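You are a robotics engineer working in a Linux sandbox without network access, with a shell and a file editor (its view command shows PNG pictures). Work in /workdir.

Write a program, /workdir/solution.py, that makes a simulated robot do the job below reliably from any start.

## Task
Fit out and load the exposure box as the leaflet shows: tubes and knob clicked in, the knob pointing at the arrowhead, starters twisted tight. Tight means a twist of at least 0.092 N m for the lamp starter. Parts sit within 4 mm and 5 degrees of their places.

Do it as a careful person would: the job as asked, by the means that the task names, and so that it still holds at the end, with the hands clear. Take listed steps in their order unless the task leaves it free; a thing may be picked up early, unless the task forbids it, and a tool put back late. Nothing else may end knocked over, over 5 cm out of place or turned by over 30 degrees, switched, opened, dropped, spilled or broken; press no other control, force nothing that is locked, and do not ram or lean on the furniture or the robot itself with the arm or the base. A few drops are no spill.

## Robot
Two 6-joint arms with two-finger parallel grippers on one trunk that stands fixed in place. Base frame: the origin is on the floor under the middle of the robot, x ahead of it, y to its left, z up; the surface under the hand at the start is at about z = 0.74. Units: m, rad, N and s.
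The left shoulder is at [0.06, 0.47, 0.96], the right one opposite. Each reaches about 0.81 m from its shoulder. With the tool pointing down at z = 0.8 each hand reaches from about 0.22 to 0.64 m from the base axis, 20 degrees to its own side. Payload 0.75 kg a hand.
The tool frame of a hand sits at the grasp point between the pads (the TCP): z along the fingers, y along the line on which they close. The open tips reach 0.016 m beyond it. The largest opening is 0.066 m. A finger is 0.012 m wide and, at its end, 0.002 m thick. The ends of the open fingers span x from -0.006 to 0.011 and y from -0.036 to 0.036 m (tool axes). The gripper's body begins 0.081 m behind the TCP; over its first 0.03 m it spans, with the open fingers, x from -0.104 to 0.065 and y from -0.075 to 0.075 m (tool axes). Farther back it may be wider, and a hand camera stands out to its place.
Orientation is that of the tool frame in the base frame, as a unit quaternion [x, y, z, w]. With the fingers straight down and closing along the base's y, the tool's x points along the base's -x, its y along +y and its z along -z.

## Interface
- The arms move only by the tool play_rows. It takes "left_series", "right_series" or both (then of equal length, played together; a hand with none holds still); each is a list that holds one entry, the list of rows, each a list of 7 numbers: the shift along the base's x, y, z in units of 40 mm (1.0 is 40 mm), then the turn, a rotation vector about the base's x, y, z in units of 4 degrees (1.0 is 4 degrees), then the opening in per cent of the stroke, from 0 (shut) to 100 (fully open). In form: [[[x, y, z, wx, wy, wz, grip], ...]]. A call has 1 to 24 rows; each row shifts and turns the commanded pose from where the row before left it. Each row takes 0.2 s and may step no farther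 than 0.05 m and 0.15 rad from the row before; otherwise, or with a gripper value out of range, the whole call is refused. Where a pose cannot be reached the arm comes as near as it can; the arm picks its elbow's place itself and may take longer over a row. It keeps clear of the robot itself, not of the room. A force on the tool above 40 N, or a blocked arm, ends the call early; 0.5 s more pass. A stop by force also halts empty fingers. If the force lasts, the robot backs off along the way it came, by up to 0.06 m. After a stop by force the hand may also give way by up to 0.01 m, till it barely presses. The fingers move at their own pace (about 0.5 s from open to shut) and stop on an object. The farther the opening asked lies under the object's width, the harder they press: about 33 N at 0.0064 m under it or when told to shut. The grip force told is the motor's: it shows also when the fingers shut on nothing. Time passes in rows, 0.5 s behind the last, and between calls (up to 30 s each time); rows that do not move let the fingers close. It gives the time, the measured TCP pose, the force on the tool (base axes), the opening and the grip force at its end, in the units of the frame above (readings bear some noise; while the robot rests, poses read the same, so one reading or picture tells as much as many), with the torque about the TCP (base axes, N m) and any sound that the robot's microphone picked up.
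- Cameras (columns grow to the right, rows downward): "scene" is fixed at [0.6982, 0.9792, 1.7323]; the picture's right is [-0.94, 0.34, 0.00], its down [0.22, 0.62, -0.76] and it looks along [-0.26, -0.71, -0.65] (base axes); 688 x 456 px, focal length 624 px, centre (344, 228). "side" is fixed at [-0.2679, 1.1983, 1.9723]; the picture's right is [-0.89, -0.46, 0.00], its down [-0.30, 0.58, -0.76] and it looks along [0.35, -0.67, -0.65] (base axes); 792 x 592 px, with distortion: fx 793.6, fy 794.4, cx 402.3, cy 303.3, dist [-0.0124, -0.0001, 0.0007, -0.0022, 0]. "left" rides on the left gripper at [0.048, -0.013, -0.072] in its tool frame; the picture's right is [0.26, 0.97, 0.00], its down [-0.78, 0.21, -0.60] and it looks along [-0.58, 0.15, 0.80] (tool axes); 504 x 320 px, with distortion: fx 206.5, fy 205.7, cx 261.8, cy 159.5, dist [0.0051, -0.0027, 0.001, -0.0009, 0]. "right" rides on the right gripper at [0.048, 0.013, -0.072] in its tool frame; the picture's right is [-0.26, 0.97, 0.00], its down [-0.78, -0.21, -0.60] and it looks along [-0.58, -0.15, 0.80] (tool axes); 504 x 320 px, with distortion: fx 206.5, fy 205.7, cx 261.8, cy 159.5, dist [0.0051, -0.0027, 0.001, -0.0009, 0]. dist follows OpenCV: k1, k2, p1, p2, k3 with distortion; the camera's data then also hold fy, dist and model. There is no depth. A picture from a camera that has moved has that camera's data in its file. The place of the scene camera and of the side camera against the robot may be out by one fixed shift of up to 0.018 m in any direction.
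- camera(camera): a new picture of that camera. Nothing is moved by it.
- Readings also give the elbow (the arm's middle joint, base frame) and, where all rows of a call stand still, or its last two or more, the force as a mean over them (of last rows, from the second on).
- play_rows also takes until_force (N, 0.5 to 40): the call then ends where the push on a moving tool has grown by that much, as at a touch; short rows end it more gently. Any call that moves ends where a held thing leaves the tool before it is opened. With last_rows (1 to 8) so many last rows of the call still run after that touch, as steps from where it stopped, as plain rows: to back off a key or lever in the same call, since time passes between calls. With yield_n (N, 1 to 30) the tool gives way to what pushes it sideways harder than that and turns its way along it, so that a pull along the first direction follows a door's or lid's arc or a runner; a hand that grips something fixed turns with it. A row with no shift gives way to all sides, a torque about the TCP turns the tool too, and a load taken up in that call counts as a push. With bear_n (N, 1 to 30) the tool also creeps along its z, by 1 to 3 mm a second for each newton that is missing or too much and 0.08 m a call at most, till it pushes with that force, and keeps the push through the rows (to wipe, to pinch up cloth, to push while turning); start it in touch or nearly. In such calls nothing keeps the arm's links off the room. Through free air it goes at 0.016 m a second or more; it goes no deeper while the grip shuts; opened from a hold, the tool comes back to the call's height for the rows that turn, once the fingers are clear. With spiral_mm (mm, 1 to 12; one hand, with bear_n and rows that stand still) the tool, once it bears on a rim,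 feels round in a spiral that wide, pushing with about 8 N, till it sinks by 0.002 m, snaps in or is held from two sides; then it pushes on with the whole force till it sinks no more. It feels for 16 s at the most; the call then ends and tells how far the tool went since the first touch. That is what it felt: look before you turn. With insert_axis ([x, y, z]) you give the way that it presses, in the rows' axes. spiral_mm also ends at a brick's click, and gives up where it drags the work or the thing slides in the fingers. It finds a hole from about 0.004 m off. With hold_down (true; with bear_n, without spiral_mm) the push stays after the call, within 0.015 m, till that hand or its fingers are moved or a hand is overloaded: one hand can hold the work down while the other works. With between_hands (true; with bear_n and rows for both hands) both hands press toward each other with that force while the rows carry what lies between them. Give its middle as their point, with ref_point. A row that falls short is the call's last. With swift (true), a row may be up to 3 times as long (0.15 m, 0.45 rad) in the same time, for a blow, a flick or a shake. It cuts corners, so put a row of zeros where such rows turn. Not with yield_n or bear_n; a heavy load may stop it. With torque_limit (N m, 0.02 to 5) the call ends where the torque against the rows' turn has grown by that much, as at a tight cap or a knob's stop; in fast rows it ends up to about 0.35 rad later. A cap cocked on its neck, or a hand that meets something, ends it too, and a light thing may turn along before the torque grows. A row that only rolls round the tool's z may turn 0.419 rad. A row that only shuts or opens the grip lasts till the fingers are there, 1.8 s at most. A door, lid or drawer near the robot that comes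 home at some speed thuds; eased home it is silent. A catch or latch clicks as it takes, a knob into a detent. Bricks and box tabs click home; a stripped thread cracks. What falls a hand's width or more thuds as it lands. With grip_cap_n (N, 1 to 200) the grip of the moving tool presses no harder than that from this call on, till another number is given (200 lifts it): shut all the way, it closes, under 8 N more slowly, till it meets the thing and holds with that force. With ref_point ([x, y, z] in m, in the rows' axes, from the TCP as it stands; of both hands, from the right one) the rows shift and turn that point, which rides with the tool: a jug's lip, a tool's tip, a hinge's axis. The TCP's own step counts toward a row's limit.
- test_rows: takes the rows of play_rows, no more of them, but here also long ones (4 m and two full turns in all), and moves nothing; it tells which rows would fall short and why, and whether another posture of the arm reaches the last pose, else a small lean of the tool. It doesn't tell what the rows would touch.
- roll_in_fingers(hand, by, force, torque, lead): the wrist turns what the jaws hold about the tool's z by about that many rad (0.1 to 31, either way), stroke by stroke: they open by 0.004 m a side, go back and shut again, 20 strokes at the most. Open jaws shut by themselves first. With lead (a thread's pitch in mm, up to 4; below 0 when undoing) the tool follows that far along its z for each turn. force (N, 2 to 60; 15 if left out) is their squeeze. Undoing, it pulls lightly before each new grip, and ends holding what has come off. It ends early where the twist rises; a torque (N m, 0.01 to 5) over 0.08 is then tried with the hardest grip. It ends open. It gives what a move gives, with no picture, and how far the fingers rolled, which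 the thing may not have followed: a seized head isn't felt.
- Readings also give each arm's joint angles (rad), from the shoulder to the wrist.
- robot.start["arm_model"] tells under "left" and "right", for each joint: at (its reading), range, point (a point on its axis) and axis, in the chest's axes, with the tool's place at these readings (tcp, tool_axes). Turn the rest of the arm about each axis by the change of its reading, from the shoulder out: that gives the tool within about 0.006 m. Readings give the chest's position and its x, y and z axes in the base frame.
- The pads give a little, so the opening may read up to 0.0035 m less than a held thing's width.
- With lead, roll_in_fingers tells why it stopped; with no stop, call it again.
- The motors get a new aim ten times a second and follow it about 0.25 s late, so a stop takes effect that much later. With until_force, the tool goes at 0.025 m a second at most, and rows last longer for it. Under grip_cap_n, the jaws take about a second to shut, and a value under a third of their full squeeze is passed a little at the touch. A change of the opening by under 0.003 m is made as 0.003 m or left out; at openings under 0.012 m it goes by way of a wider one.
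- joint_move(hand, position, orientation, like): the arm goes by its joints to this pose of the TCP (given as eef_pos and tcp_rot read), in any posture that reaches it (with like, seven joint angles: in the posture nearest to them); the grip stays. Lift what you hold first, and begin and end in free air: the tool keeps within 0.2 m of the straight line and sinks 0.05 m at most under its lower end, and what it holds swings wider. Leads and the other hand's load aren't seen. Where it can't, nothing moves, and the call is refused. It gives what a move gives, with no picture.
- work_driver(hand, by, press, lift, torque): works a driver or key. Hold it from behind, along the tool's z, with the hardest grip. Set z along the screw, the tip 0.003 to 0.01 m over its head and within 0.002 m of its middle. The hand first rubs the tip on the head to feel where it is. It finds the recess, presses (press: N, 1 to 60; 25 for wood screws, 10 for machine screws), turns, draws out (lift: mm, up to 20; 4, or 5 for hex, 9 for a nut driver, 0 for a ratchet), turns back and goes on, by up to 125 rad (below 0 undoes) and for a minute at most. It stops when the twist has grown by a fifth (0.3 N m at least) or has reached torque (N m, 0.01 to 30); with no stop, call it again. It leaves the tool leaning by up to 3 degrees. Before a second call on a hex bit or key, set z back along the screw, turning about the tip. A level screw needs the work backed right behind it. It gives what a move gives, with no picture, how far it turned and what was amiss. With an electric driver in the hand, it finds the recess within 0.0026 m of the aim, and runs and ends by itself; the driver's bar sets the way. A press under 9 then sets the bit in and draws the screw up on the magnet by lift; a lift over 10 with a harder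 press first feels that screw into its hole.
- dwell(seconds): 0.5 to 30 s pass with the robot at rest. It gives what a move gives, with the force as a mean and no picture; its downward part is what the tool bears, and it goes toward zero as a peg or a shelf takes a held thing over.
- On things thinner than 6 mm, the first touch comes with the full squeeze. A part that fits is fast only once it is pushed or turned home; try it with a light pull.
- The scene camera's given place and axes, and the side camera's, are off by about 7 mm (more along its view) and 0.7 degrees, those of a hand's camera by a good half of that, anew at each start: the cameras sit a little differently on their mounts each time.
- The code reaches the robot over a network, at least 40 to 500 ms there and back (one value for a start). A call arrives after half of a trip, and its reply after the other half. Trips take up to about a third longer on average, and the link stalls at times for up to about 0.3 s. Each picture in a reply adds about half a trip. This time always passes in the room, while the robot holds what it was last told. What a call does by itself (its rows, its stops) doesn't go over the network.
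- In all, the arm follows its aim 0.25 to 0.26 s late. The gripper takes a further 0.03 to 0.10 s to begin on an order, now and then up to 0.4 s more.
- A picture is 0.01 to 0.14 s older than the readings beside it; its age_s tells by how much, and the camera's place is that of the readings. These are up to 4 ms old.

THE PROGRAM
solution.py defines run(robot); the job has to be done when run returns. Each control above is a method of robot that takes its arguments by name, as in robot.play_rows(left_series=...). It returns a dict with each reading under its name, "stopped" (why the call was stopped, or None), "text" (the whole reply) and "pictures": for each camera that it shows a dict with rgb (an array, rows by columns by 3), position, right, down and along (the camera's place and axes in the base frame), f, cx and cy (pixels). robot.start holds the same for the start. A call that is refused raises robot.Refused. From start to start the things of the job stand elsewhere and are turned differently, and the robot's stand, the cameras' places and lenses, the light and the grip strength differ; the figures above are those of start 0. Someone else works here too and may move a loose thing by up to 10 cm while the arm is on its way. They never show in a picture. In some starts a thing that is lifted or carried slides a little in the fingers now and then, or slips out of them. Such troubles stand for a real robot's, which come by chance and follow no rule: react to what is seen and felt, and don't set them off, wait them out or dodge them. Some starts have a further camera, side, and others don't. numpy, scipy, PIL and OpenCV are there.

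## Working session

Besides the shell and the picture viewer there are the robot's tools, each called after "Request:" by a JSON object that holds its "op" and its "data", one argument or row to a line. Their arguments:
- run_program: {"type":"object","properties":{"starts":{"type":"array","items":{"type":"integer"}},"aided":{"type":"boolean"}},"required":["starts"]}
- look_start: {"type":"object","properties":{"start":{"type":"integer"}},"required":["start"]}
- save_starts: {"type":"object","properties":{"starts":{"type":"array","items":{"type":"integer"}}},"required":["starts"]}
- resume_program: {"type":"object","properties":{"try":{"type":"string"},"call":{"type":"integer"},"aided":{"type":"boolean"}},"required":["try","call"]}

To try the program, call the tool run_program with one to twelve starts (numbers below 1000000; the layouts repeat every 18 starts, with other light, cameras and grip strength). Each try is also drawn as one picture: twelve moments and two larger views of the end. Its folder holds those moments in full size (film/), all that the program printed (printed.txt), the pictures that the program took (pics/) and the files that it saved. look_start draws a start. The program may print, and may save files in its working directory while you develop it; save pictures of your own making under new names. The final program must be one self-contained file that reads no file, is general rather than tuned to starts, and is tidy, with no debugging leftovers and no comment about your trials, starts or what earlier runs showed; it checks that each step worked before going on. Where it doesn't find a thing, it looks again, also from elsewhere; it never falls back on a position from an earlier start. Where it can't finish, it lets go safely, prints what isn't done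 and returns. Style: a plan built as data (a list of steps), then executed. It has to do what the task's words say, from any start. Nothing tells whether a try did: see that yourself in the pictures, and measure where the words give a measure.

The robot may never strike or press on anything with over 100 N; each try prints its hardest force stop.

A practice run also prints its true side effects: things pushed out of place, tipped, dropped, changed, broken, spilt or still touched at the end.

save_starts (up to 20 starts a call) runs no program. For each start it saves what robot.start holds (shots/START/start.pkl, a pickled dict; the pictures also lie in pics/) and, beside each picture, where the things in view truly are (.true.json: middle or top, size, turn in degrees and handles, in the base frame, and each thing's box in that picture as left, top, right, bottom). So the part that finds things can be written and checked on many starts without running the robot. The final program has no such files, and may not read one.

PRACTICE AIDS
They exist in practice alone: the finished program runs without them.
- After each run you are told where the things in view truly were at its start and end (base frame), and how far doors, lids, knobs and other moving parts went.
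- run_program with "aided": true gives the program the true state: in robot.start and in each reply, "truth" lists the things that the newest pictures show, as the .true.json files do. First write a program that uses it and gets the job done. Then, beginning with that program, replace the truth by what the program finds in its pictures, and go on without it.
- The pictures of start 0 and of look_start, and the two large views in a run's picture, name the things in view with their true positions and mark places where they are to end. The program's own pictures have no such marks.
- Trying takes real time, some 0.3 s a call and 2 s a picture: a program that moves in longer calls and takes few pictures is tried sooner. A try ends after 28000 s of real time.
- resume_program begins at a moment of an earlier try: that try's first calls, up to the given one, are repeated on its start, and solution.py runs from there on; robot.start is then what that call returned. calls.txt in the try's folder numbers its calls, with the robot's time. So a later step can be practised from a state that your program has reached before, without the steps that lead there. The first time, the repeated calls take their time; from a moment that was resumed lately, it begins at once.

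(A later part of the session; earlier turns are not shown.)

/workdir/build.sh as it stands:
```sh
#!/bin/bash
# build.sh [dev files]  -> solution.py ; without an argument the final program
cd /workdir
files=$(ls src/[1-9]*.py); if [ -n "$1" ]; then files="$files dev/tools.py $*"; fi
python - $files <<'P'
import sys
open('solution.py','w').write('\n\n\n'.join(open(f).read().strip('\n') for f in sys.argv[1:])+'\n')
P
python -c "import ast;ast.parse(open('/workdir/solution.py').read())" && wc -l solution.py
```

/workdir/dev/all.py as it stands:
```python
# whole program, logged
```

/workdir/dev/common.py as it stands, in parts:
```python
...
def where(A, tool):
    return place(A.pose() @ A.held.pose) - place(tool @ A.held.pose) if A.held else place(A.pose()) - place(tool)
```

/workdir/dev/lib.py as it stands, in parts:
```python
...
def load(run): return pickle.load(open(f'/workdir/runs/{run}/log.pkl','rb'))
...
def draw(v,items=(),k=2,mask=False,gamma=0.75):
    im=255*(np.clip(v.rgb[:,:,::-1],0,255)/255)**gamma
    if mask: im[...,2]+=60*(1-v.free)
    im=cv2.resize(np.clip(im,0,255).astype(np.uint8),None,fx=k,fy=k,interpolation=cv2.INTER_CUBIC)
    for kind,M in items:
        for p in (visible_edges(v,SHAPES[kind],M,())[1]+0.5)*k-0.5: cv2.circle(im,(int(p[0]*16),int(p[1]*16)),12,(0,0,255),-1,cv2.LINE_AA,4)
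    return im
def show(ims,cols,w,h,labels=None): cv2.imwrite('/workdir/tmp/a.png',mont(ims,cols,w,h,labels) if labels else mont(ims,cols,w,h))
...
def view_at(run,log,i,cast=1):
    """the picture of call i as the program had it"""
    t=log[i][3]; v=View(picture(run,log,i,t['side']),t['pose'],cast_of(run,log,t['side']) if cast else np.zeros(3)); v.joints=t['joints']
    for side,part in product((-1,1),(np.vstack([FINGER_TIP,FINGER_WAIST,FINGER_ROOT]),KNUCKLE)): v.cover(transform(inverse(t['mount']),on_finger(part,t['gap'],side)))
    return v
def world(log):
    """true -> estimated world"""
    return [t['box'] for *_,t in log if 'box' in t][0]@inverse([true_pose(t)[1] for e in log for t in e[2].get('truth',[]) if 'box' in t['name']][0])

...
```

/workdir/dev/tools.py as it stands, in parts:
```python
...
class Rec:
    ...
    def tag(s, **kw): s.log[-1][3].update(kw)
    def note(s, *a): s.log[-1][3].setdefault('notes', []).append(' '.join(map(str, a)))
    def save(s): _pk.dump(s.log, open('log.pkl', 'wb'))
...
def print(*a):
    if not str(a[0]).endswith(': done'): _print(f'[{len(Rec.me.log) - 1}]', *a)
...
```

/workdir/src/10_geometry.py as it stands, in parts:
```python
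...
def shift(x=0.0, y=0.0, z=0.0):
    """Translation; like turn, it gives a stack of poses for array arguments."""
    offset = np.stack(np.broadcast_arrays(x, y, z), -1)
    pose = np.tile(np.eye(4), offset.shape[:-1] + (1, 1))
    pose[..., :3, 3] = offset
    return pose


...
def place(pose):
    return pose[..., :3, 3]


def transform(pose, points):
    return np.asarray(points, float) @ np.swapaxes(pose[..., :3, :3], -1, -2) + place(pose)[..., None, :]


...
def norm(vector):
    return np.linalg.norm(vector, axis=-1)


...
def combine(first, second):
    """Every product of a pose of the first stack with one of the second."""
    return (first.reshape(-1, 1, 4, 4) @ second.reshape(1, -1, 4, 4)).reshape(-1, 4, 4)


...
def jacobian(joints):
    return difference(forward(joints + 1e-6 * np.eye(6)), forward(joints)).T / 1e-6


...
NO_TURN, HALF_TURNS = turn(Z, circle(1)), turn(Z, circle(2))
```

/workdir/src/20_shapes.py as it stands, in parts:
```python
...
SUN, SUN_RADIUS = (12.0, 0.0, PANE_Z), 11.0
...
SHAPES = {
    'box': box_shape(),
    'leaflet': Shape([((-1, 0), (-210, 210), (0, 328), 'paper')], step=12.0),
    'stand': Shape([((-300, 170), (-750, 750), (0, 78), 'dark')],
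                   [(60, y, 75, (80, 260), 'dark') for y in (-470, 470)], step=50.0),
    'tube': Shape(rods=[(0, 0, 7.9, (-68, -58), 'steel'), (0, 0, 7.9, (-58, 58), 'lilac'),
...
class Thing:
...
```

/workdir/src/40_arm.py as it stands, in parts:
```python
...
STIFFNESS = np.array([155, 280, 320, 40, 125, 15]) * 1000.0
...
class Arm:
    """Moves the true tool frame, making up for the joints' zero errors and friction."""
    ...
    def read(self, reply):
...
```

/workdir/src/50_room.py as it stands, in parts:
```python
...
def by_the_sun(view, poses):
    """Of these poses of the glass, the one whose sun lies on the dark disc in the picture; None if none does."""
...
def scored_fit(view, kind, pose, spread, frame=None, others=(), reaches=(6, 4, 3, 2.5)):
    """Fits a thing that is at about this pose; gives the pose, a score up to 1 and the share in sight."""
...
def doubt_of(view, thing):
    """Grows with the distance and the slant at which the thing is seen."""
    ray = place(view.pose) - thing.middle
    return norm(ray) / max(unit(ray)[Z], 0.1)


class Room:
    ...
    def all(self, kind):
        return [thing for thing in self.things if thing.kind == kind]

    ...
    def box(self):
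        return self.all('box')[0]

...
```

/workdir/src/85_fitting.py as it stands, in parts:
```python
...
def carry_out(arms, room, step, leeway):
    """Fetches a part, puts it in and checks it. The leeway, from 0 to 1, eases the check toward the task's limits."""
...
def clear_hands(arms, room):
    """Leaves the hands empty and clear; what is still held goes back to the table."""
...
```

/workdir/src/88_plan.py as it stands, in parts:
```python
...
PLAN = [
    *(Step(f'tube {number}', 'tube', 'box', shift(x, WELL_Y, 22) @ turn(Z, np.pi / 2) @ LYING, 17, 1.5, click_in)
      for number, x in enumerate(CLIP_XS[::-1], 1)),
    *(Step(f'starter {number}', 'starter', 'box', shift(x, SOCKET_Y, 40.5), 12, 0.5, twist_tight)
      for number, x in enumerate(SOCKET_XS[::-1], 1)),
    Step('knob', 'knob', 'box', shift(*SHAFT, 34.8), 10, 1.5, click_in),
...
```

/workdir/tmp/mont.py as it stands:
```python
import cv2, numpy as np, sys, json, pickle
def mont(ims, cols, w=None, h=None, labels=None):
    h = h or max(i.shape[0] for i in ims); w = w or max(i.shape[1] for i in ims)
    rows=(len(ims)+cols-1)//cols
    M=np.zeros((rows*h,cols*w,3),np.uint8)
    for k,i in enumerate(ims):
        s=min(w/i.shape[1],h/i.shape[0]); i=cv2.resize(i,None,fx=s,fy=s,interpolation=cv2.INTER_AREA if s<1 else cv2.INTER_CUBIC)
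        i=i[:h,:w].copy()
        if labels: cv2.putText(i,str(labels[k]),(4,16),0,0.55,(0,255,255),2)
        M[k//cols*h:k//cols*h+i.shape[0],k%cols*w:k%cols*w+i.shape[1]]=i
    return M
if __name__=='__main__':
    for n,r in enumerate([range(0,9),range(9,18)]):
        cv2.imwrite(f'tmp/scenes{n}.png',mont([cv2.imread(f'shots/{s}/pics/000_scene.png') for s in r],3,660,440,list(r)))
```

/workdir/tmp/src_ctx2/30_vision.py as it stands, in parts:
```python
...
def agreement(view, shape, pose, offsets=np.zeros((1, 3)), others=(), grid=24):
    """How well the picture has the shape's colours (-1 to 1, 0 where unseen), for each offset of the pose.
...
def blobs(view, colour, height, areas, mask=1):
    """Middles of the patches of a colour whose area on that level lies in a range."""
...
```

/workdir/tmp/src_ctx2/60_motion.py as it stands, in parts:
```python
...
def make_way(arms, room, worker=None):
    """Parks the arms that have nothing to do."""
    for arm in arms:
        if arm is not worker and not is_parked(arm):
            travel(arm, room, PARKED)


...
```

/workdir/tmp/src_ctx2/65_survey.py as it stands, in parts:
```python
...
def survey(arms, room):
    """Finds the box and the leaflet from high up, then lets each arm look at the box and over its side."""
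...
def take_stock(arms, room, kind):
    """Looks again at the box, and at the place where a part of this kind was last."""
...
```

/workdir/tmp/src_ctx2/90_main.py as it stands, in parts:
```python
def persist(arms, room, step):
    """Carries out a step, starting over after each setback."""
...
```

```bash
cd /workdir && python dev/tr.py 019_start18 | cut -c1-400 | head; cat > tmp/t69.py <<'E'
exec(open('/workdir/dev/lib.py').read())
run=sys.argv[1]; log=load(run); ims=[]
for i,(n,kw,r,t) in enumerate(log):
    if n=='camera' and t['side']=='left' and t['step']=='survey': ims.append(draw(view_at(run,log,i,0),[(k,M) for k,M,f in t['things'] if k=='box'],1))
show(ims[:12],4,504,320)
E
python tmp/t69.py 018_start18; python tmp/t24.py 019_start18
```

```text
1 t=4 cpu=0 survey: [74] leg ('right', 0, 21, 0, array([ 346., -259.,   18.]), array([ 435., -146.,   40.]), True) 
75 t=168 cpu=27 starter 1: [85] spiral 4 8 18.0s ['the right tool went since the first touch: [-0.0001, -0.0005, -0.0005]'] [93] spiral 4 8 9.8s ['the right tool went since the first touch: [-0.0013, -0.0043, -0.0111]', 'stopped in row 1 (right hand): it sank and bears again, or is held from two sides; the commanded pose is now the measured one'] [93] STOP stopped in row 1 (right hand): it sank a 
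148 t=349 cpu=29 knob: [161] spiral 4 8 7.2s ['the right tool went since the first touch: [-0.0033, -0.0011, -0.0119]', 'heard: snap', 'stopped in row 1 (right hand): it sank and bears again, or is held from two sides; the commanded pose is now the measured one'] [161] STOP stopped in row 1 (right hand): it sank a [216] snap True [219] twist 8 [-0.33, 0.1, -0.04] [221] twist -8 [0.27, -0.11, 0.01]
019_start18 26s n=[7, 11] missing [] lea(-3,-5,0) scr(1,1,0) gla(5,1,0;-0) tub(-2,-0,0) sta(-3,1,-1) sta(-1,-2,-1) sta(-1,1,0) tub(-1,0,0) pad(-3,1,0) kno(-1,-0,0;1) wei(-2,1,0) wei(-2,-1,0) tub(-1,-1,1) 
```

View /workdir/tmp/a.png

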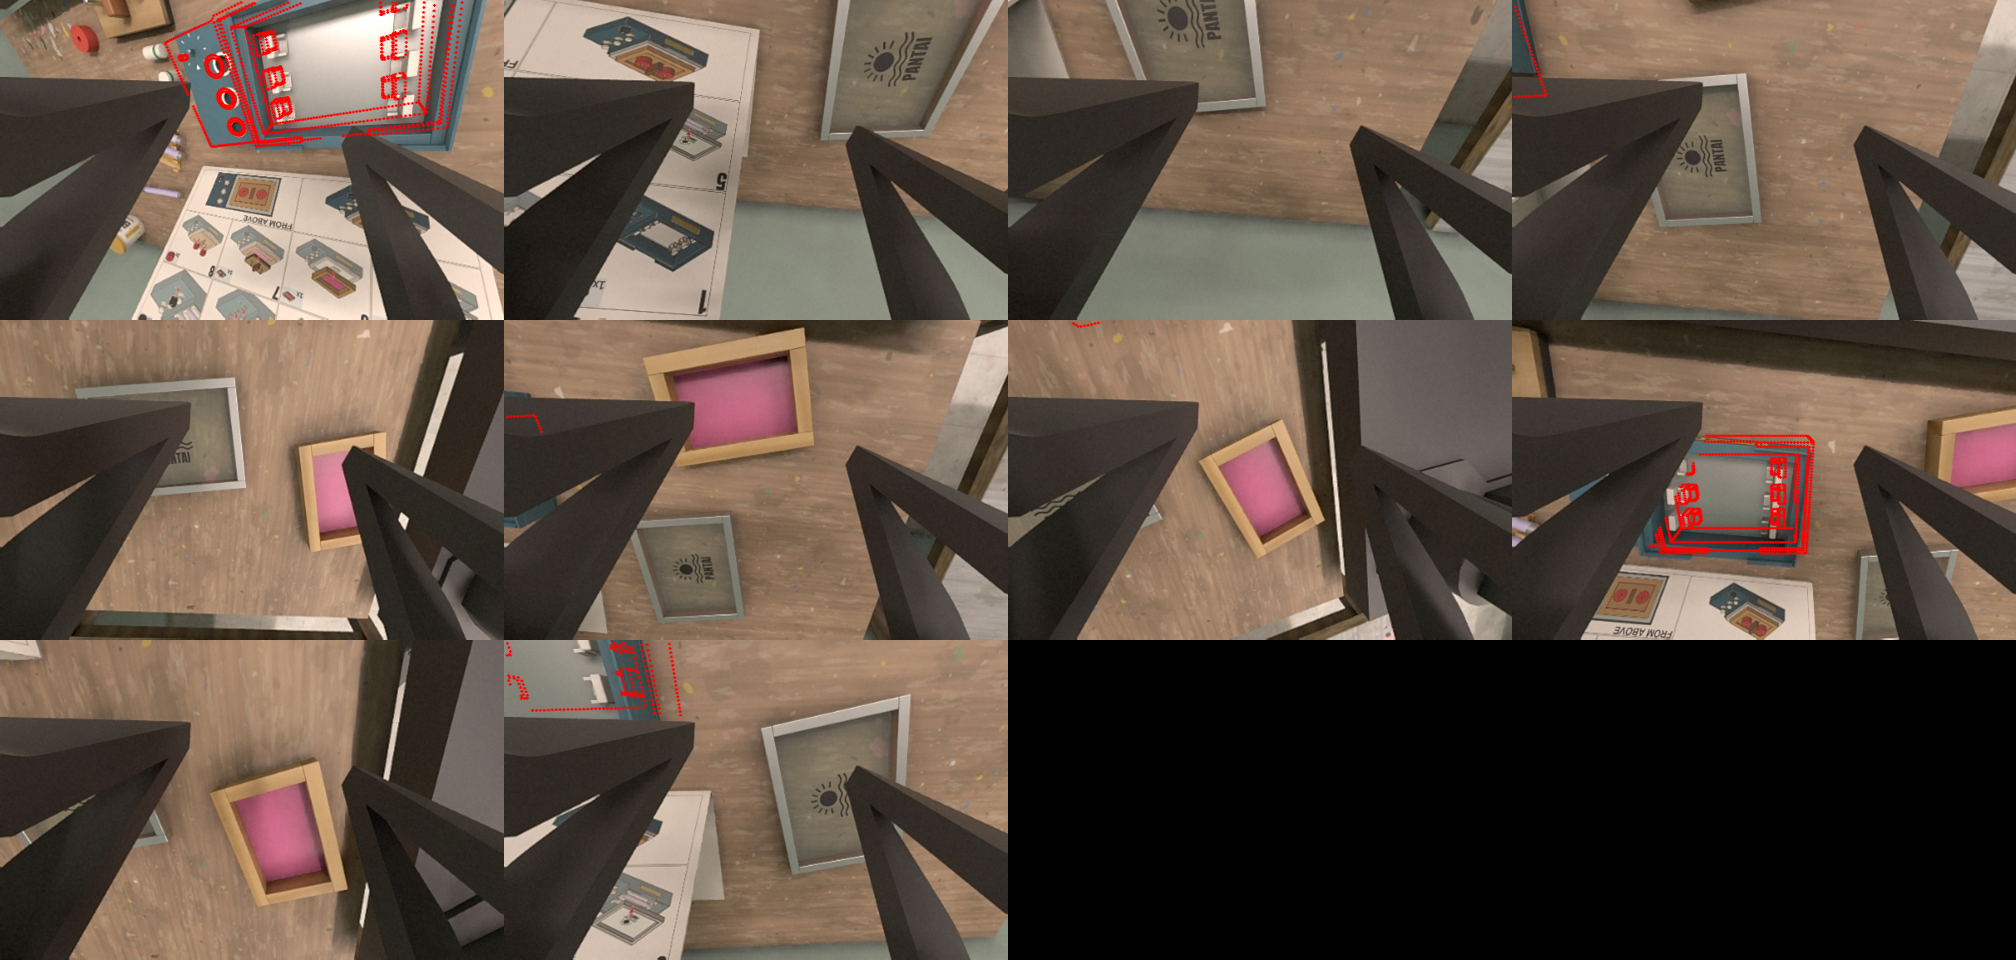

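```bash
cd /workdir && cat > dev/e20.py <<'E'
# glass with deliberate offsets, with and without rubbing; then the rest of the stack
def main(robot):
    global as_seen, RUB_REACH, RUB_PUSH
    arms, room = [Arm(robot, 'left'), Arm(robot, 'right')], Room()
    survey(arms, room); seen = as_seen; step = PLAN[7]
    rng = np.random.default_rng(int(robot.start['left_eef_pos'][0] * 1e4))
    for n, (size, rub) in enumerate([(2.5, 1), (3, 0), (3.5, 1), (2, 0), (2.5, 1), (2, 1)]):
        a = rng.uniform(0, 6.3); off = shift(size * np.cos(a), size * np.sin(a))
        as_seen = lambda view, room, arm, base: (off if arm.held else np.eye(4)) @ seen(view, room, arm, base)
        RUB_REACH, RUB_PUSH = 2.0 * rub, 2.0 * rub
        robot.step = f'glass {n}'; robot.tag(box=room.box.pose); robot.note('offset', *np.round(place(off)[:2], 1), 'rub', rub)
        try:
            carry_out(arms, room, step, 0)
            room.all('glass')[0].fitted = False
        except Setback as e:
            print(n, e); clear_hands(arms, room); take_stock(arms, room, 'glass')
        robot.save()
    as_seen, RUB_REACH, RUB_PUSH = seen, 2.0, 2.0
    for step in PLAN[7:]: persist(arms, room, step)
    make_way(arms, room)
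E
./build.sh dev/all.py && python dev/mock.py 0 | tail -3 && ./build.sh dev/e20.py
```

```text
1861 solution.py
time 668.3000000000106 cpu 100 calls 384
1880 solution.py
```

Request:
{"op": "run_program", "data": {
  "starts": [36,39,42,47],
  "aided": true
}}

```text
start 36: the program crashed; ended at 624 s after 249 calls; force stops 0; side effects: none; picture: runs/021_start36/film.png
truly, at the start (base frame, m): framed glass middle [0.557, 0.316, 0.749], turned -170.0 degrees; pink coated screen middle [0.288, 0.374, 0.754], turned 105.0 degrees; pressure pad middle [0.236, -0.295, 0.765], turned -94.0 degrees; red ring weight middle [0.486, -0.538, 0.75], turned -110.0 degrees; red ring weight middle [0.26, -0.442, 0.75], turned -105.0 degrees; lamp tube middle [0.445, -0.353, 0.753], turned -111.0 degrees; lamp starter middle [0.312, -0.279, 0.75], turned 87.0 degrees; lamp tube middle [0.479, -0.366, 0.753], turned -111.0 degrees; lamp starter middle [0.354, -0.256, 0.758], turned -60.0 degrees; lamp tube middle [0.61, -0.426, 0.748], turned 88.0 degrees; lamp starter middle [0.374, -0.393, 0.75], turned -161.0 degrees; timer knob middle [0.355, -0.517, 0.748], turned 97.0 degrees; exposure box middle [0.385, -0.049, 0.767], turned -90.0 degrees; exposure leaflet middle [0.631, -0.058, 0.873], turned -92.0 degrees; tube rest middle [0.479, -0.366, 0.746], turned -111.0 degrees
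truly, at the end (base frame, m): framed glass middle [0.386, -0.001, 0.795], turned -90.0 degrees; pink coated screen middle [0.288, 0.374, 0.754], turned 105.0 degrees; pressure pad middle [0.236, -0.295, 0.765], turned -94.0 degrees; red ring weight middle [0.486, -0.538, 0.75], turned -110.0 degrees; red ring weight middle [0.26, -0.442, 0.75], turned -105.0 degrees; lamp tube middle [0.445, -0.353, 0.753], turned -111.0 degrees; lamp starter middle [0.312, -0.279, 0.75], turned 87.0 degrees; lamp tube middle [0.479, -0.366, 0.753], turned -111.0 degrees; lamp starter middle [0.354, -0.256, 0.758], turned -60.0 degrees; lamp tube middle [0.61, -0.426, 0.748], turned 88.0 degrees; lamp starter middle [0.374, -0.393, 0.75], turned -161.0 degrees; timer knob middle [0.355, -0.517, 0.748], turned 97.0 degrees; tube rest middle [0.479, -0.366, 0.746], turned -111.0 degrees
[96] 0 the glass is 2.6 mm and 1.7 degrees off
time 623.1 cpu 35 calls 250
Traceback (most recent call last):
  File "solution.py", line 1857, in run
    try: globals().get('main', _run)(robot)
         ~~~~~~~~~~~~~~~~~~~~~~~~~~~^^^^^^^
  File "solution.py", line 1873, in main
    carry_out(arms, room, step, 0)
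    ~~~~~~~~~^^^^^^^^^^^^^^^^^^^^^
  File "solution.py", line 1705, in carry_out
    arm, goal = fetch(arms, room, step.kind, base_of(room, step).pose @ step.pose)
                ~~~~~^^^^^^^^^^^^^^^^^^^^^^^^^^^^^^^^^^^^^^^^^^^^^^^^^^^^^^^^^^^^^
  File "solution.py", line 1510, in fetch
    thing, leg = choose(arms, room, kind, goal, begun)
                 ~~~~~~^^^^^^^^^^^^^^^^^^^^^^^^^^^^^^^
  File "solution.py", line 1498, in choose
    raise Failure(f'no {kind} was found')
<run_path>.Failure: no glass was found

start 39: the program crashed; ended at 498 s after 222 calls; force stops 0; side effects: none; picture: runs/021_start39/film.png
truly, at the start (base frame, m): framed glass middle [0.649, 0.422, 0.749], turned 77.0 degrees; pink coated screen middle [0.427, 0.395, 0.754], turned -81.0 degrees; pressure pad middle [0.306, -0.217, 0.765], turned -123.0 degrees; red ring weight middle [0.282, -0.342, 0.75], turned -9.0 degrees; red ring weight middle [0.632, -0.327, 0.75], turned 166.0 degrees; lamp tube middle [0.483, -0.281, 0.753], turned -92.0 degrees; lamp starter middle [0.563, -0.134, 0.75], turned -155.0 degrees; lamp tube middle [0.519, -0.282, 0.753], turned -92.0 degrees; lamp starter middle [0.499, -0.153, 0.758], turned -102.0 degrees; lamp tube middle [0.555, -0.284, 0.753], turned -92.0 degrees; lamp starter middle [0.408, -0.242, 0.75], turned 18.0 degrees; timer knob middle [0.437, -0.383, 0.748], turned -17.0 degrees; exposure box middle [0.435, 0.051, 0.767], turned -90.0 degrees; tube rest middle [0.52, -0.282, 0.746], turned -92.0 degrees
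truly, at the end (base frame, m): framed glass middle [0.436, 0.099, 0.795], turned -90.0 degrees; pink coated screen middle [0.427, 0.395, 0.754], turned -81.0 degrees; pressure pad middle [0.306, -0.217, 0.765], turned -123.0 degrees; red ring weight middle [0.282, -0.342, 0.75], turned -9.0 degrees; red ring weight middle [0.632, -0.327, 0.75], turned 166.0 degrees; lamp tube middle [0.483, -0.281, 0.753], turned -92.0 degrees; lamp starter middle [0.563, -0.134, 0.75], turned -155.0 degrees; lamp tube middle [0.519, -0.282, 0.753], turned -92.0 degrees; lamp starter middle [0.499, -0.153, 0.758], turned -102.0 degrees; lamp tube middle [0.555, -0.284, 0.753], turned -92.0 degrees; lamp starter middle [0.408, -0.242, 0.75], turned 18.0 degrees; timer knob middle [0.437, -0.383, 0.748], turned -17.0 degrees; lid middle [0.82, -0.55, 0.821], turned -102.0 degrees; empty gold ink tub middle [0.82, -0.55, 0.781], turned -102.0 degrees; tube rest middle [0.52, -0.282, 0.746], turned -92.0 degrees
time 497.6 cpu 32 calls 223
Traceback (most recent call last):
  File "solution.py", line 1857, in run
    try: globals().get('main', _run)(robot)
         ~~~~~~~~~~~~~~~~~~~~~~~~~~~^^^^^^^
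  File "solution.py", line 1873, in main
    carry_out(arms, room, step, 0)
    ~~~~~~~~~^^^^^^^^^^^^^^^^^^^^^
  File "solution.py", line 1705, in carry_out
    arm, goal = fetch(arms, room, step.kind, base_of(room, step).pose @ step.pose)
                ~~~~~^^^^^^^^^^^^^^^^^^^^^^^^^^^^^^^^^^^^^^^^^^^^^^^^^^^^^^^^^^^^^
  File "solution.py", line 1510, in fetch
    thing, leg = choose(arms, room, kind, goal, begun)
                 ~~~~~~^^^^^^^^^^^^^^^^^^^^^^^^^^^^^^^
  File "solution.py", line 1498, in choose
    raise Failure(f'no {kind} was found')
<run_path>.Failure: no glass was found

start 42: the program crashed; ended at 180 s after 84 calls; force stops 1, the hardest at 40 N; side effects: ex glass is still touched; picture: runs/021_start42/film.png
truly, at the start (base frame, m): framed glass middle [0.701, 0.44, 0.749], turned 157.0 degrees; pink coated screen middle [0.417, 0.521, 0.754], turned 114.0 degrees; pressure pad middle [0.343, -0.192, 0.765], turned 106.0 degrees; red ring weight middle [0.539, -0.321, 0.75], turned -105.0 degrees; red ring weight middle [0.337, 0.077, 0.75], turned -70.0 degrees; lamp tube middle [0.554, -0.2, 0.753], turned -86.0 degrees; lamp starter middle [0.442, -0.133, 0.75], turned 56.0 degrees; lamp tube middle [0.59, -0.197, 0.753], turned -86.0 degrees; lamp starter middle [0.596, -0.1, 0.75], turned -173.0 degrees; lamp tube middle [0.689, -0.226, 0.748], turned 93.0 degrees; lamp starter middle [0.494, -0.23, 0.75], turned 98.0 degrees; timer knob middle [0.44, -0.292, 0.748], turned 98.0 degrees; exposure box middle [0.485, 0.101, 0.767], turned -90.0 degrees; tube rest middle [0.591, -0.197, 0.746], turned -86.0 degrees
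truly, at the end (base frame, m): framed glass middle [0.692, 0.441, 0.771], turned 157.0 degrees; pink coated screen middle [0.417, 0.521, 0.754], turned 114.0 degrees; pressure pad middle [0.343, -0.192, 0.765], turned 106.0 degrees; red ring weight middle [0.539, -0.321, 0.75], turned -105.0 degrees; red ring weight middle [0.337, 0.077, 0.75], turned -70.0 degrees; lamp tube middle [0.554, -0.2, 0.753], turned -86.0 degrees; lamp starter middle [0.442, -0.133, 0.75], turned 56.0 degrees; lamp tube middle [0.59, -0.197, 0.753], turned -86.0 degrees; lamp starter middle [0.596, -0.1, 0.75], turned -173.0 degrees; lamp tube middle [0.689, -0.226, 0.748], turned 93.0 degrees; lamp starter middle [0.494, -0.23, 0.75], turned 98.0 degrees; timer knob middle [0.44, -0.292, 0.748], turned 98.0 degrees; exposure leaflet middle [0.814, 0.08, 0.873], turned -93.0 degrees
[83] 0 the arm was stopped on its way (stopped in row 4 (left hand): the force on the tool passed its limit at 40 N (the readings are from after the stop); the commanded pose is now the measured one)
time 180.4 cpu 27 calls 85
Traceback (most recent call last):
  File "solution.py", line 1873, in main
    carry_out(arms, room, step, 0)
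    ~~~~~~~~~^^^^^^^^^^^^^^^^^^^^^
  File "solution.py", line 1706, in carry_out
    thing, done = step.finish(arm, room, lower_into(arm, room, step, goal))
                                         ~~~~~~~~~~^^^^^^^^^^^^^^^^^^^^^^^
  File "solution.py", line 1586, in lower_into
    travel(arm, room, arm.solve(lifted(goal @ inverse(arm.held.pose), step.entry + 22)))
    ~~~~~~^^^^^^^^^^^^^^^^^^^^^^^^^^^^^^^^^^^^^^^^^^^^^^^^^^^^^^^^^^^^^^^^^^^^^^^^^^^^^^
  File "solution.py", line 1030, in travel
    raise Setback(f'the arm was stopped on its way ({stopped})')
<run_path>.Setback: the arm was stopped on its way (stopped in row 4 (left hand): the force on the tool passed its limit at 40 N (the readings are from after the stop); the commanded pose is now the measured one)

During handling of the above exception, another exception occurred:

Traceback (most recent call last):
  File "solution.py", line 1857, in run
    try: globals().get('main', _run)(robot)
         ~~~~~~~~~~~~~~~~~~~~~~~~~~~^^^^^^^
  File "solution.py", line 1876, in main
    print(n, e); clear_hands(arms, room); take_stock(arms, room, 'glass')
                 ~~~~~~~~~~~^^^^^^^^^^^^
  File "solution.py", line 1725, in clear_hands
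    put_aside(arms, arm, room)
    ~~~~~~~~~^^^^^^^^^^^^^^^^^
  File "solution.py", line 1491, in put_aside
    raise Setback(f'there is no place to leave the {thing.kind}')
<run_path>.Setback: there is no place to leave the glass

start 47: the program crashed; ended at 588 s after 239 calls; force stops 0; side effects: none; picture: runs/021_start47/film.png
truly, at the start (base frame, m): framed glass middle [0.66, 0.432, 0.749], turned 13.0 degrees; pink coated screen middle [0.417, 0.383, 0.754], turned -75.0 degrees; pressure pad middle [0.353, -0.217, 0.765], turned -2.0 degrees; red ring weight middle [0.326, -0.421, 0.75], turned 73.0 degrees; red ring weight middle [0.461, -0.309, 0.75], turned -157.0 degrees; lamp tube middle [0.55, -0.211, 0.753], turned -100.0 degrees; lamp starter middle [0.424, -0.123, 0.75], turned 28.0 degrees; lamp tube middle [0.585, -0.217, 0.753], turned -100.0 degrees; lamp starter middle [0.545, -0.106, 0.75], turned -171.0 degrees; lamp tube middle [0.621, -0.223, 0.753], turned -100.0 degrees; lamp starter middle [0.449, -0.194, 0.758], turned -88.0 degrees; timer knob middle [0.344, -0.319, 0.748], turned 178.0 degrees; exposure box middle [0.485, 0.101, 0.767], turned -90.0 degrees; tube rest middle [0.586, -0.217, 0.746], turned -100.0 degrees
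truly, at the end (base frame, m): framed glass middle [0.486, 0.15, 0.795], turned -90.0 degrees; pink coated screen middle [0.417, 0.383, 0.754], turned -75.0 degrees; pressure pad middle [0.353, -0.217, 0.765], turned -2.0 degrees; red ring weight middle [0.326, -0.421, 0.75], turned 73.0 degrees; red ring weight middle [0.461, -0.309, 0.75], turned -157.0 degrees; lamp tube middle [0.55, -0.211, 0.753], turned -100.0 degrees; lamp starter middle [0.424, -0.123, 0.75], turned 28.0 degrees; lamp tube middle [0.585, -0.217, 0.753], turned -100.0 degrees; lamp starter middle [0.545, -0.106, 0.75], turned -171.0 degrees; lamp tube middle [0.621, -0.223, 0.753], turned -100.0 degrees; lamp starter middle [0.449, -0.194, 0.758], turned -88.0 degrees; timer knob middle [0.344, -0.319, 0.748], turned 178.0 degrees; tube rest middle [0.586, -0.217, 0.746], turned -100.0 degrees
time 587.4 cpu 35 calls 240
Traceback (most recent call last):
  File "solution.py", line 1857, in run
    try: globals().get('main', _run)(robot)
         ~~~~~~~~~~~~~~~~~~~~~~~~~~~^^^^^^^
  File "solution.py", line 1873, in main
    carry_out(arms, room, step, 0)
    ~~~~~~~~~^^^^^^^^^^^^^^^^^^^^^
  File "solution.py", line 1705, in carry_out
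    arm, goal = fetch(arms, room, step.kind, base_of(room, step).pose @ step.pose)
                ~~~~~^^^^^^^^^^^^^^^^^^^^^^^^^^^^^^^^^^^^^^^^^^^^^^^^^^^^^^^^^^^^^
  File "solution.py", line 1510, in fetch
    thing, leg = choose(arms, room, kind, goal, begun)
                 ~~~~~~^^^^^^^^^^^^^^^^^^^^^^^^^^^^^^^
  File "solution.py", line 1498, in choose
    raise Failure(f'no {kind} was found')
<run_path>.Failure: no glass was found
```

```bash
cd /workdir; for s in 36 39 47 42; do python dev/tr.py 021_start$s | cut -c1-900; done; python dev/tr.py 021_start42 72 85; python dev/tr.py 021_start36 80 110
```

```text
1 t=4 cpu=0 survey: [74] offset 2.5 0.1 rub 1 [74] leg ('left', 21, 10, 0, array([555., 312.,  -0.]), array([379.,  -4.,  46.]), True) 
75 t=185 cpu=29 glass 0: [96] misfit 0.9 -2.4 -0.3 | 1.1 -1.3 0.4 [96] SETBACK the glass is 2.6 mm and 1.7 degrees off [100] box 379.1 -52.5 [102] offset 2.1 2.2 rub 0 [102] leg ('right', 21, 10, 2, array([380.,  -6.,  46.]), array([379.,  -4.,  46.]), True) 
103 t=230 cpu=31 glass 1: 

1 t=3 cpu=0 survey: [74] offset 0.5 -2.4 rub 1 [74] leg ('left', 7, 10, 0, array([644., 426.,  -0.]), array([432., 103.,  46.]), True) 
75 t=167 cpu=27 glass 0: [98] misfit 1.1 -0.9 -0.1 | -0.4 -1.4 -0.1 [98] offset -2.3 2.0 rub 0 [98] leg ('left', 14, 10, 1, array([434., 102.,  46.]), array([432., 103.,  46.]), True) 
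99 t=204 cpu=28 glass 1: 

1 t=3 cpu=0 survey: [86] offset 2.4 -0.8 rub 1 [86] leg ('left', 8, 10, 12, array([662., 433.,  -0.]), array([487., 152.,  46.]), True) 
87 t=207 cpu=29 glass 0: [108] misfit 1.1 -0.5 -0.8 | -1.6 -0.8 -0.6 [108] offset 2.7 -1.3 rub 0 [108] leg ('left', 14, 10, 2, array([488., 151.,  45.]), array([487., 152.,  46.]), True) 
109 t=246 cpu=30 glass 1: 

1 t=3 cpu=0 survey: [74] offset -2.4 -0.6 rub 1 [74] leg ('left', 18, 10, 24, array([701., 438.,   0.]), array([484., 149.,  46.]), True) 
75 t=170 cpu=26 glass 0: [83] SETBACK the arm was stopped on its way (stopped in row 4 (left hand): the force on the tool passed its limit at 40 N (the readings are from after the stop); the commanded pose is now the measured one) [83] STOP stopped in row 4 (left hand): the force  [84] SETBACK there is no place to leave the glass 
72 l look>travel (279.5,58.2,213.6) err(-0.9,0.5,0.3)
73 l main>survey>look
74 l survey>travel (321.1,470.1,318.0) err(-0.2,1.8,2.1) offset -2.4 -0.6 rub 1 leg ('left', 18, 10, 24, ([701., 438.,   0.]), ([484., 149.,  46.]), True)
76 l fetch>travel (726.8,507.5,75.3) err(3.0,-0.8,2.8)
77 l main>fetch
78 l close_on>glide (725.9,509.4,47.6) err(2.1,0.8,1.6) F(-24,-3,3) g24.6
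79 l settle>nudge (723.5,508.5,44.9) err(-0.7,-0.0,-2.2) F(7,0,-3) g24.6
80 l close_on>glide (724.8,510.0,23.5) err(0.9,1.4,1.5) F(-22,-2,3) g24.6
81 l fetch>close_on>grip (725.1,508.7,23.6) F(-14,-1,3) g11.6
82 l lift_out>glide (717.3,508.9,26.0) err(-7.9,0.2,-22.6) F(32,4,-14) g11.6 held(692.7,439.6,3.0) true(693.4,441.3,2.0) 1 yaw-113/-113
83 l lower_into>travel (712.1,508.1,26.4) err(300.9,364.4,-71.1) STOP stopped in row 4 (left hand): the force on the tool passed i SETBACK the arm was stopped on its way (stopped in row 4 (left hand): the force on the tool passed its limit at 40 N (the readings are from after the stop); the commanded pose is now the measured one)
84 l lift_out>glide (715.9,508.2,45.4) err(3.8,0.0,-6.0) F(21,3,-16) g11.6 held(690.0,439.1,23.1) true(691.4,440.3,22.0) 1 yaw-113/-114 SETBACK there is no place to leave the glass
80 l lift_out>glide (538.9,385.3,38.6) err(-3.6,0.7,-9.4) F(-1,-0,-11) g11.5 held(549.4,313.3,14.3) true(548.8,313.7,14.0) 2 yaw-80/-80
82 l lower_into>travel (305.2,-4.2,100.8) err(-1.2,-2.0,3.9)
83 l lower_into>glide (305.2,-1.5,80.4) err(-1.2,0.6,-0.5) F(1,-3,0) g11.8 held(378.3,-3.2,57.3) true(377.4,-3.5,52.0) 1 yaw-0/-0
84 l lower_into>look_in_hand seen(0.4,0.0,-0.1) inhand(-0.8,-0.4,7.2)(0.4,-0.1,0.2) est-true(1.3,1.1,-2.0) tilt1.0
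85 l settle>glide (308.8,-2.3,86.6) err(-0.3,0.6,-1.0) F(-9,15,-3) g11.8 held(381.9,-3.3,55.4) true(381.4,-4.5,57.0) 2 yaw-0/-1
86 l rub_in>glide (308.0,-3.7,79.7) err(-1.0,-0.8,3.6) F(-2,2,3) g11.5 held(381.2,-4.1,48.4) true(380.4,-4.5,51.0) 1 yaw-0/-0
87 l rub_in>glide (307.9,-3.0,78.5) err(-3.2,-2.1,2.5) push0 F(-7,-1,3) g11.5 held(381.0,-3.7,47.4) true(380.4,-4.5,51.0) 1 yaw-0/-0
88 l rub_in>glide (306.3,-8.5,79.8) err(-0.8,-3.6,3.8) push-0 F(-5,15,-2) g11.5 held(379.4,-9.6,48.6) true(378.3,-10.5,51.0) 2 yaw-0/-0
89 l rub_in>glide (308.7,-9.1,80.5) err(-2.4,-4.2,4.4) push-0 F(-11,12,2) g11.5 held(381.8,-9.9,49.5) true(380.3,-10.5,52.0) 2 yaw-0/-0
90 l rub_in>glide (306.6,-1.6,76.1) err(-0.5,-0.8,0.0) push0 F(8,-14,-7) g11.5 held(379.6,-2.2,44.7) true(378.4,-3.5,49.0) 1 yaw-0/-0
91 l rub_in>glide (307.8,-3.2,78.3) err(-1.3,-0.3,2.2) F(-11,18,-1) g11.5 held(380.9,-3.9,47.1) true(380.4,-4.5,49.0) 1 yaw-0/-0
92 l relax>glide (307.6,-2.9,78.0) err(-0.2,0.3,-0.2) F(-4,5,-5) g11.5 held(380.7,-3.4,46.7) true(380.4,-4.5,49.0) 2 yaw-0/-0
93 l lay_in>let_go>grip (308.0,-3.6,79.1) F(-4,7,-2) g17.6 held(381.1,-4.4,47.9) true(380.4,-4.5,46.0) 0 yaw-0/-0
94 l let_go>glide (310.0,-5.8,132.5) err(2.0,-2.2,3.4) F(-0,2,-6) g17.6
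95 l look>travel (376.0,20.3,189.5) err(3.4,0.3,3.7)
96 l misfit>look seen(0.3,-0.0,-0.1) misfit 0.9 -2.4 -0.3 | 1.1 -1.3 0.4 SETBACK the glass is 2.6 mm and 1.7 degrees off
97 l main>clear_hands>grip (375.9,20.4,189.8) F(9,-14,-0) g29.7
98 l clear_hands>glide (375.4,21.9,231.9) err(-0.5,1.6,2.1) F(-1,-0,-6) g29.7
99 l look>travel (370.1,-29.2,246.5) err(-0.9,-0.1,0.6)
100 l main>take_stock>look box 379.1 -52.5
101 l look>travel (371.8,18.1,205.4) err(-0.8,-1.8,-0.5)
102 l main>take_stock>look offset 2.1 2.2 rub 0 leg ('right', 21, 10, 2, ([380.,  -6.,  46.]), ([379.,  -4.,  46.]), True)
103 l make_way>travel (321.5,467.3,313.1) err(2.2,2.2,-3.1)
104 r fetch>travel (307.7,-1.6,119.0) err(0.9,1.9,0.4)
105 r main>fetch
106 r look>travel (366.2,-5.8,185.0) err(-1.9,-0.4,1.5)
107 r choose>look_for>look
108 r look>travel (381.7,-30.5,181.5) err(0.8,2.1,-0.5)
109 r choose>look_for>look
110 r look>travel (436.9,-70.0,184.1) err(-1.1,-0.8,0.6)
```

```bash
cd /workdir && cat > tmp/t70.py <<'E'
# glass: is the sun a blob? scores at the true pose
exec(open('/workdir/dev/lib.py').read())
np.set_printoptions(precision=2)
for run in sys.argv[1:]:
    log=load(run); W=world(log); cnt={}; out=[]
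    for i,(n,kw,r,t) in enumerate(log):
        if n!='camera' or i<20 or t['held']: continue
        if t['step']!='survey' and not t['step'].startswith('glass'): continue
        T=[W@M for k,M in map(true_pose,r['truth']) if k=='glass']
        if not T: continue
        v=view_at(run,log,i); M=T[0]; where='box' if M[2,3]>30 else 'table'
        a,seen=agreement(v,SHAPES['glass'],M)
        if seen<0.2 or doubt_of(v,Thing('glass',M))>600 or cnt.get(where,0)>=6: continue
        cnt[where]=cnt.get(where,0)+1
        P,s,seen=scored_fit(v,'glass',M,(8,8,1,.007,.007,.1))
        suns=transform(M@HALF_TURNS,[SUN])[:,0]
        hit=lambda c:any(norm(b-suns).min()<9 for b in blobs(v,c,M[2,3]+5,(150,800)))
        sun=by_the_sun(v,combine(P,shift(*np.meshgrid(*[np.arange(-3,3,.5)]*2)))) is not None
        out.append(f"{where[0]}{i}:{a[0]/max(seen,.3):.2f}/{s:.2f}{'S' if sun else '-'}{'D' if hit('dark') else '-'}")
    print(run,*out)
E
python tmp/t70.py 021_start36 021_start39 021_start47 020_start38 020_start49 020_start53 018_start24 018_start29 018_start30 018_start34; cat > tmp/t71.py <<'E'
exec(open('/workdir/dev/lib.py').read())
R=[]
for run in [d for d in sorted(os.listdir('/workdir/runs')) if d[:3] in('018','020','021') and os.path.exists(f'/workdir/runs/{d}/log.pkl')]:
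    try: log=load(run)
    except Exception: continue
    for i,(n,kw,r,t) in enumerate(log):
        if n=='play_rows' and 'joints' in t and not np.any(t.get('push',0)) and ('travel' in t['stack'] or 'lift_out' in t['stack'] or 'let_go' in t['stack']):
            R.append((t['joints'][2],norm(np.array(r[t['side']+'_contact_force'])),bool(t['held'] and t['held'][0]=='glass'),bool(r['stopped'])))
            if r['stopped'] or R[-1][1]>33: print(run,i,t['step'],t['stack'][-4:],t['joints'].round(2),round(R[-1][1]),r['stopped'] and r['stopped'][:20])
R=np.array(R)
for lo,hi in (0,.45),(.45,.55),(.55,.65),(.65,.8),(.8,1),(1,1.5),(1.5,3):
    m=(R[:,0]>lo)&(R[:,0]<=hi); print(lo,hi,m.sum(),np.percentile(R[m,1],[50,90,100]).round() if m.any() else '')
E
python tmp/t71.py
```

```text
021_start36 t61:0.50/0.52SD t63:0.57/0.56SD t65:0.60/0.54SD t67:0.59/0.56SD t69:0.28/0.36SD t76:0.43/0.48SD b96:0.11/0.23SD b100:0.17/0.29SD b102:0.09/0.23SD b105:-0.04/0.10SD b107:0.19/0.27SD b109:-0.02/0.18SD
021_start39 t63:0.51/0.51SD t65:0.47/0.49SD t67:0.59/0.52-- t76:0.49/0.50SD b98:0.13/0.29SD b100:0.09/0.22SD b102:0.20/0.29SD b104:0.07/0.22SD b106:0.08/0.27SD b108:0.42/0.44--
021_start47 t63:0.57/0.56SD t65:0.56/0.58SD t67:0.67/0.61-- t89:0.46/0.49SD b108:0.10/0.28SD b110:0.07/0.21SD b112:0.21/0.31SD b114:0.01/0.19SD b116:0.08/0.26-- b118:0.17/0.34--
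020_start38 t61:0.12/0.36SD t63:0.49/0.47SD t65:0.54/0.50SD t67:0.64/0.54-- t386:0.36/0.37SD b405:0.09/0.23SD
020_start49 t63:0.56/0.58SD t65:0.51/0.55SD t435:0.54/0.45SD t580:0.43/0.47SD t582:0.49/0.49SD t698:0.44/0.49SD b724:0.12/0.32SD
020_start53 t61:0.61/0.59SD t63:0.60/0.63-- t65:0.70/0.62-- t67:0.61/0.59SD t69:0.28/0.45SD t308:0.24/0.23S- b428:0.14/0.29SD
018_start24 t63:0.55/0.55SD t65:0.49/0.48SD t511:0.55/0.52-- b535:0.22/0.31--
018_start29 t63:0.56/0.51SD t65:0.54/0.52SD t67:0.52/0.48-- t434:0.44/0.44SD t519:0.58/0.53SD t521:0.60/0.55SD
018_start30 t63:0.48/0.46SD t65:0.56/0.52SD t67:0.28/0.38SD t397:0.40/0.43SD b424:-0.03/0.17SD
018_start34 t48:0.23/0.28SD t63:0.62/0.55-- t65:0.54/0.52SD t67:0.53/0.50SD t69:0.47/0.47SD t71:0.55/0.48-- b473:0.07/0.25SD
021_start42 82 glass 0 ['lift_out', 'glide', 'drive', 'command'] [ 0.12  1.19  0.6  -0.22  1.03 -2.45] 35 None
021_start42 83 glass 0 ['lower_into', 'travel', 'drive', 'command'] [ 0.12  1.19  0.6  -0.22  1.06 -2.45] 9 stopped in row 4 (le
0 0.45 3 [12. 13. 13.]
0.45 0.55 21 [21. 24. 26.]
0.55 0.65 75 [22. 25. 35.]
0.65 0.8 151 [18. 24. 27.]
0.8 1 257 [16. 21. 25.]
1 1.5 631 [10. 17. 22.]
1.5 3 657 [10. 12. 15.]
```

```bash
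cd /workdir && cat > tmp/t72.py <<'E'
exec(open('/workdir/dev/lib.py').read())
R={}
for run in [d for d in sorted(os.listdir('/workdir/runs')) if d[:3] in('020','021') and os.path.exists(f'/workdir/runs/{d}/log.pkl')]:
    try: log=load(run)
    except Exception: continue
    for i,(n,kw,r,t) in enumerate(log):
        if n=='play_rows' and 'goal' in t and 'lift_out' in t['stack'] and 'close_on' in t['stack'] and 'resists_pull' not in t['stack']:
            J=jacobian(t['joints']); c=1.37*(J[2]**2/STIFFNESS).sum()
            R.setdefault(t['held'][0],[]).append((t['goal'][2,3]-t['pose'][2,3])/c)
for k,r in R.items(): print(k,len(r),np.median(r).round(1),np.std(r).round(1))
s=log[0][2]['arm_model']['left']; print(s['range'])
E
python tmp/t72.py
```

```text
tube 15 0.9 0.7
starter 23 0.8 0.9
knob 3 1.3 0.3
glass 9 5.6 1.6
screen 3 1.5 0.9
pad 8 2.0 0.7
weight 8 3.1 1.7
[[-3.05433, 3.05433], [-1.81514, 1.22173], [0.0, 0.0], [0.03491, 3.10669], [-3.05433, 3.05433], [-1.8326, 2.19911], [-3.05433, 3.05433]]
```

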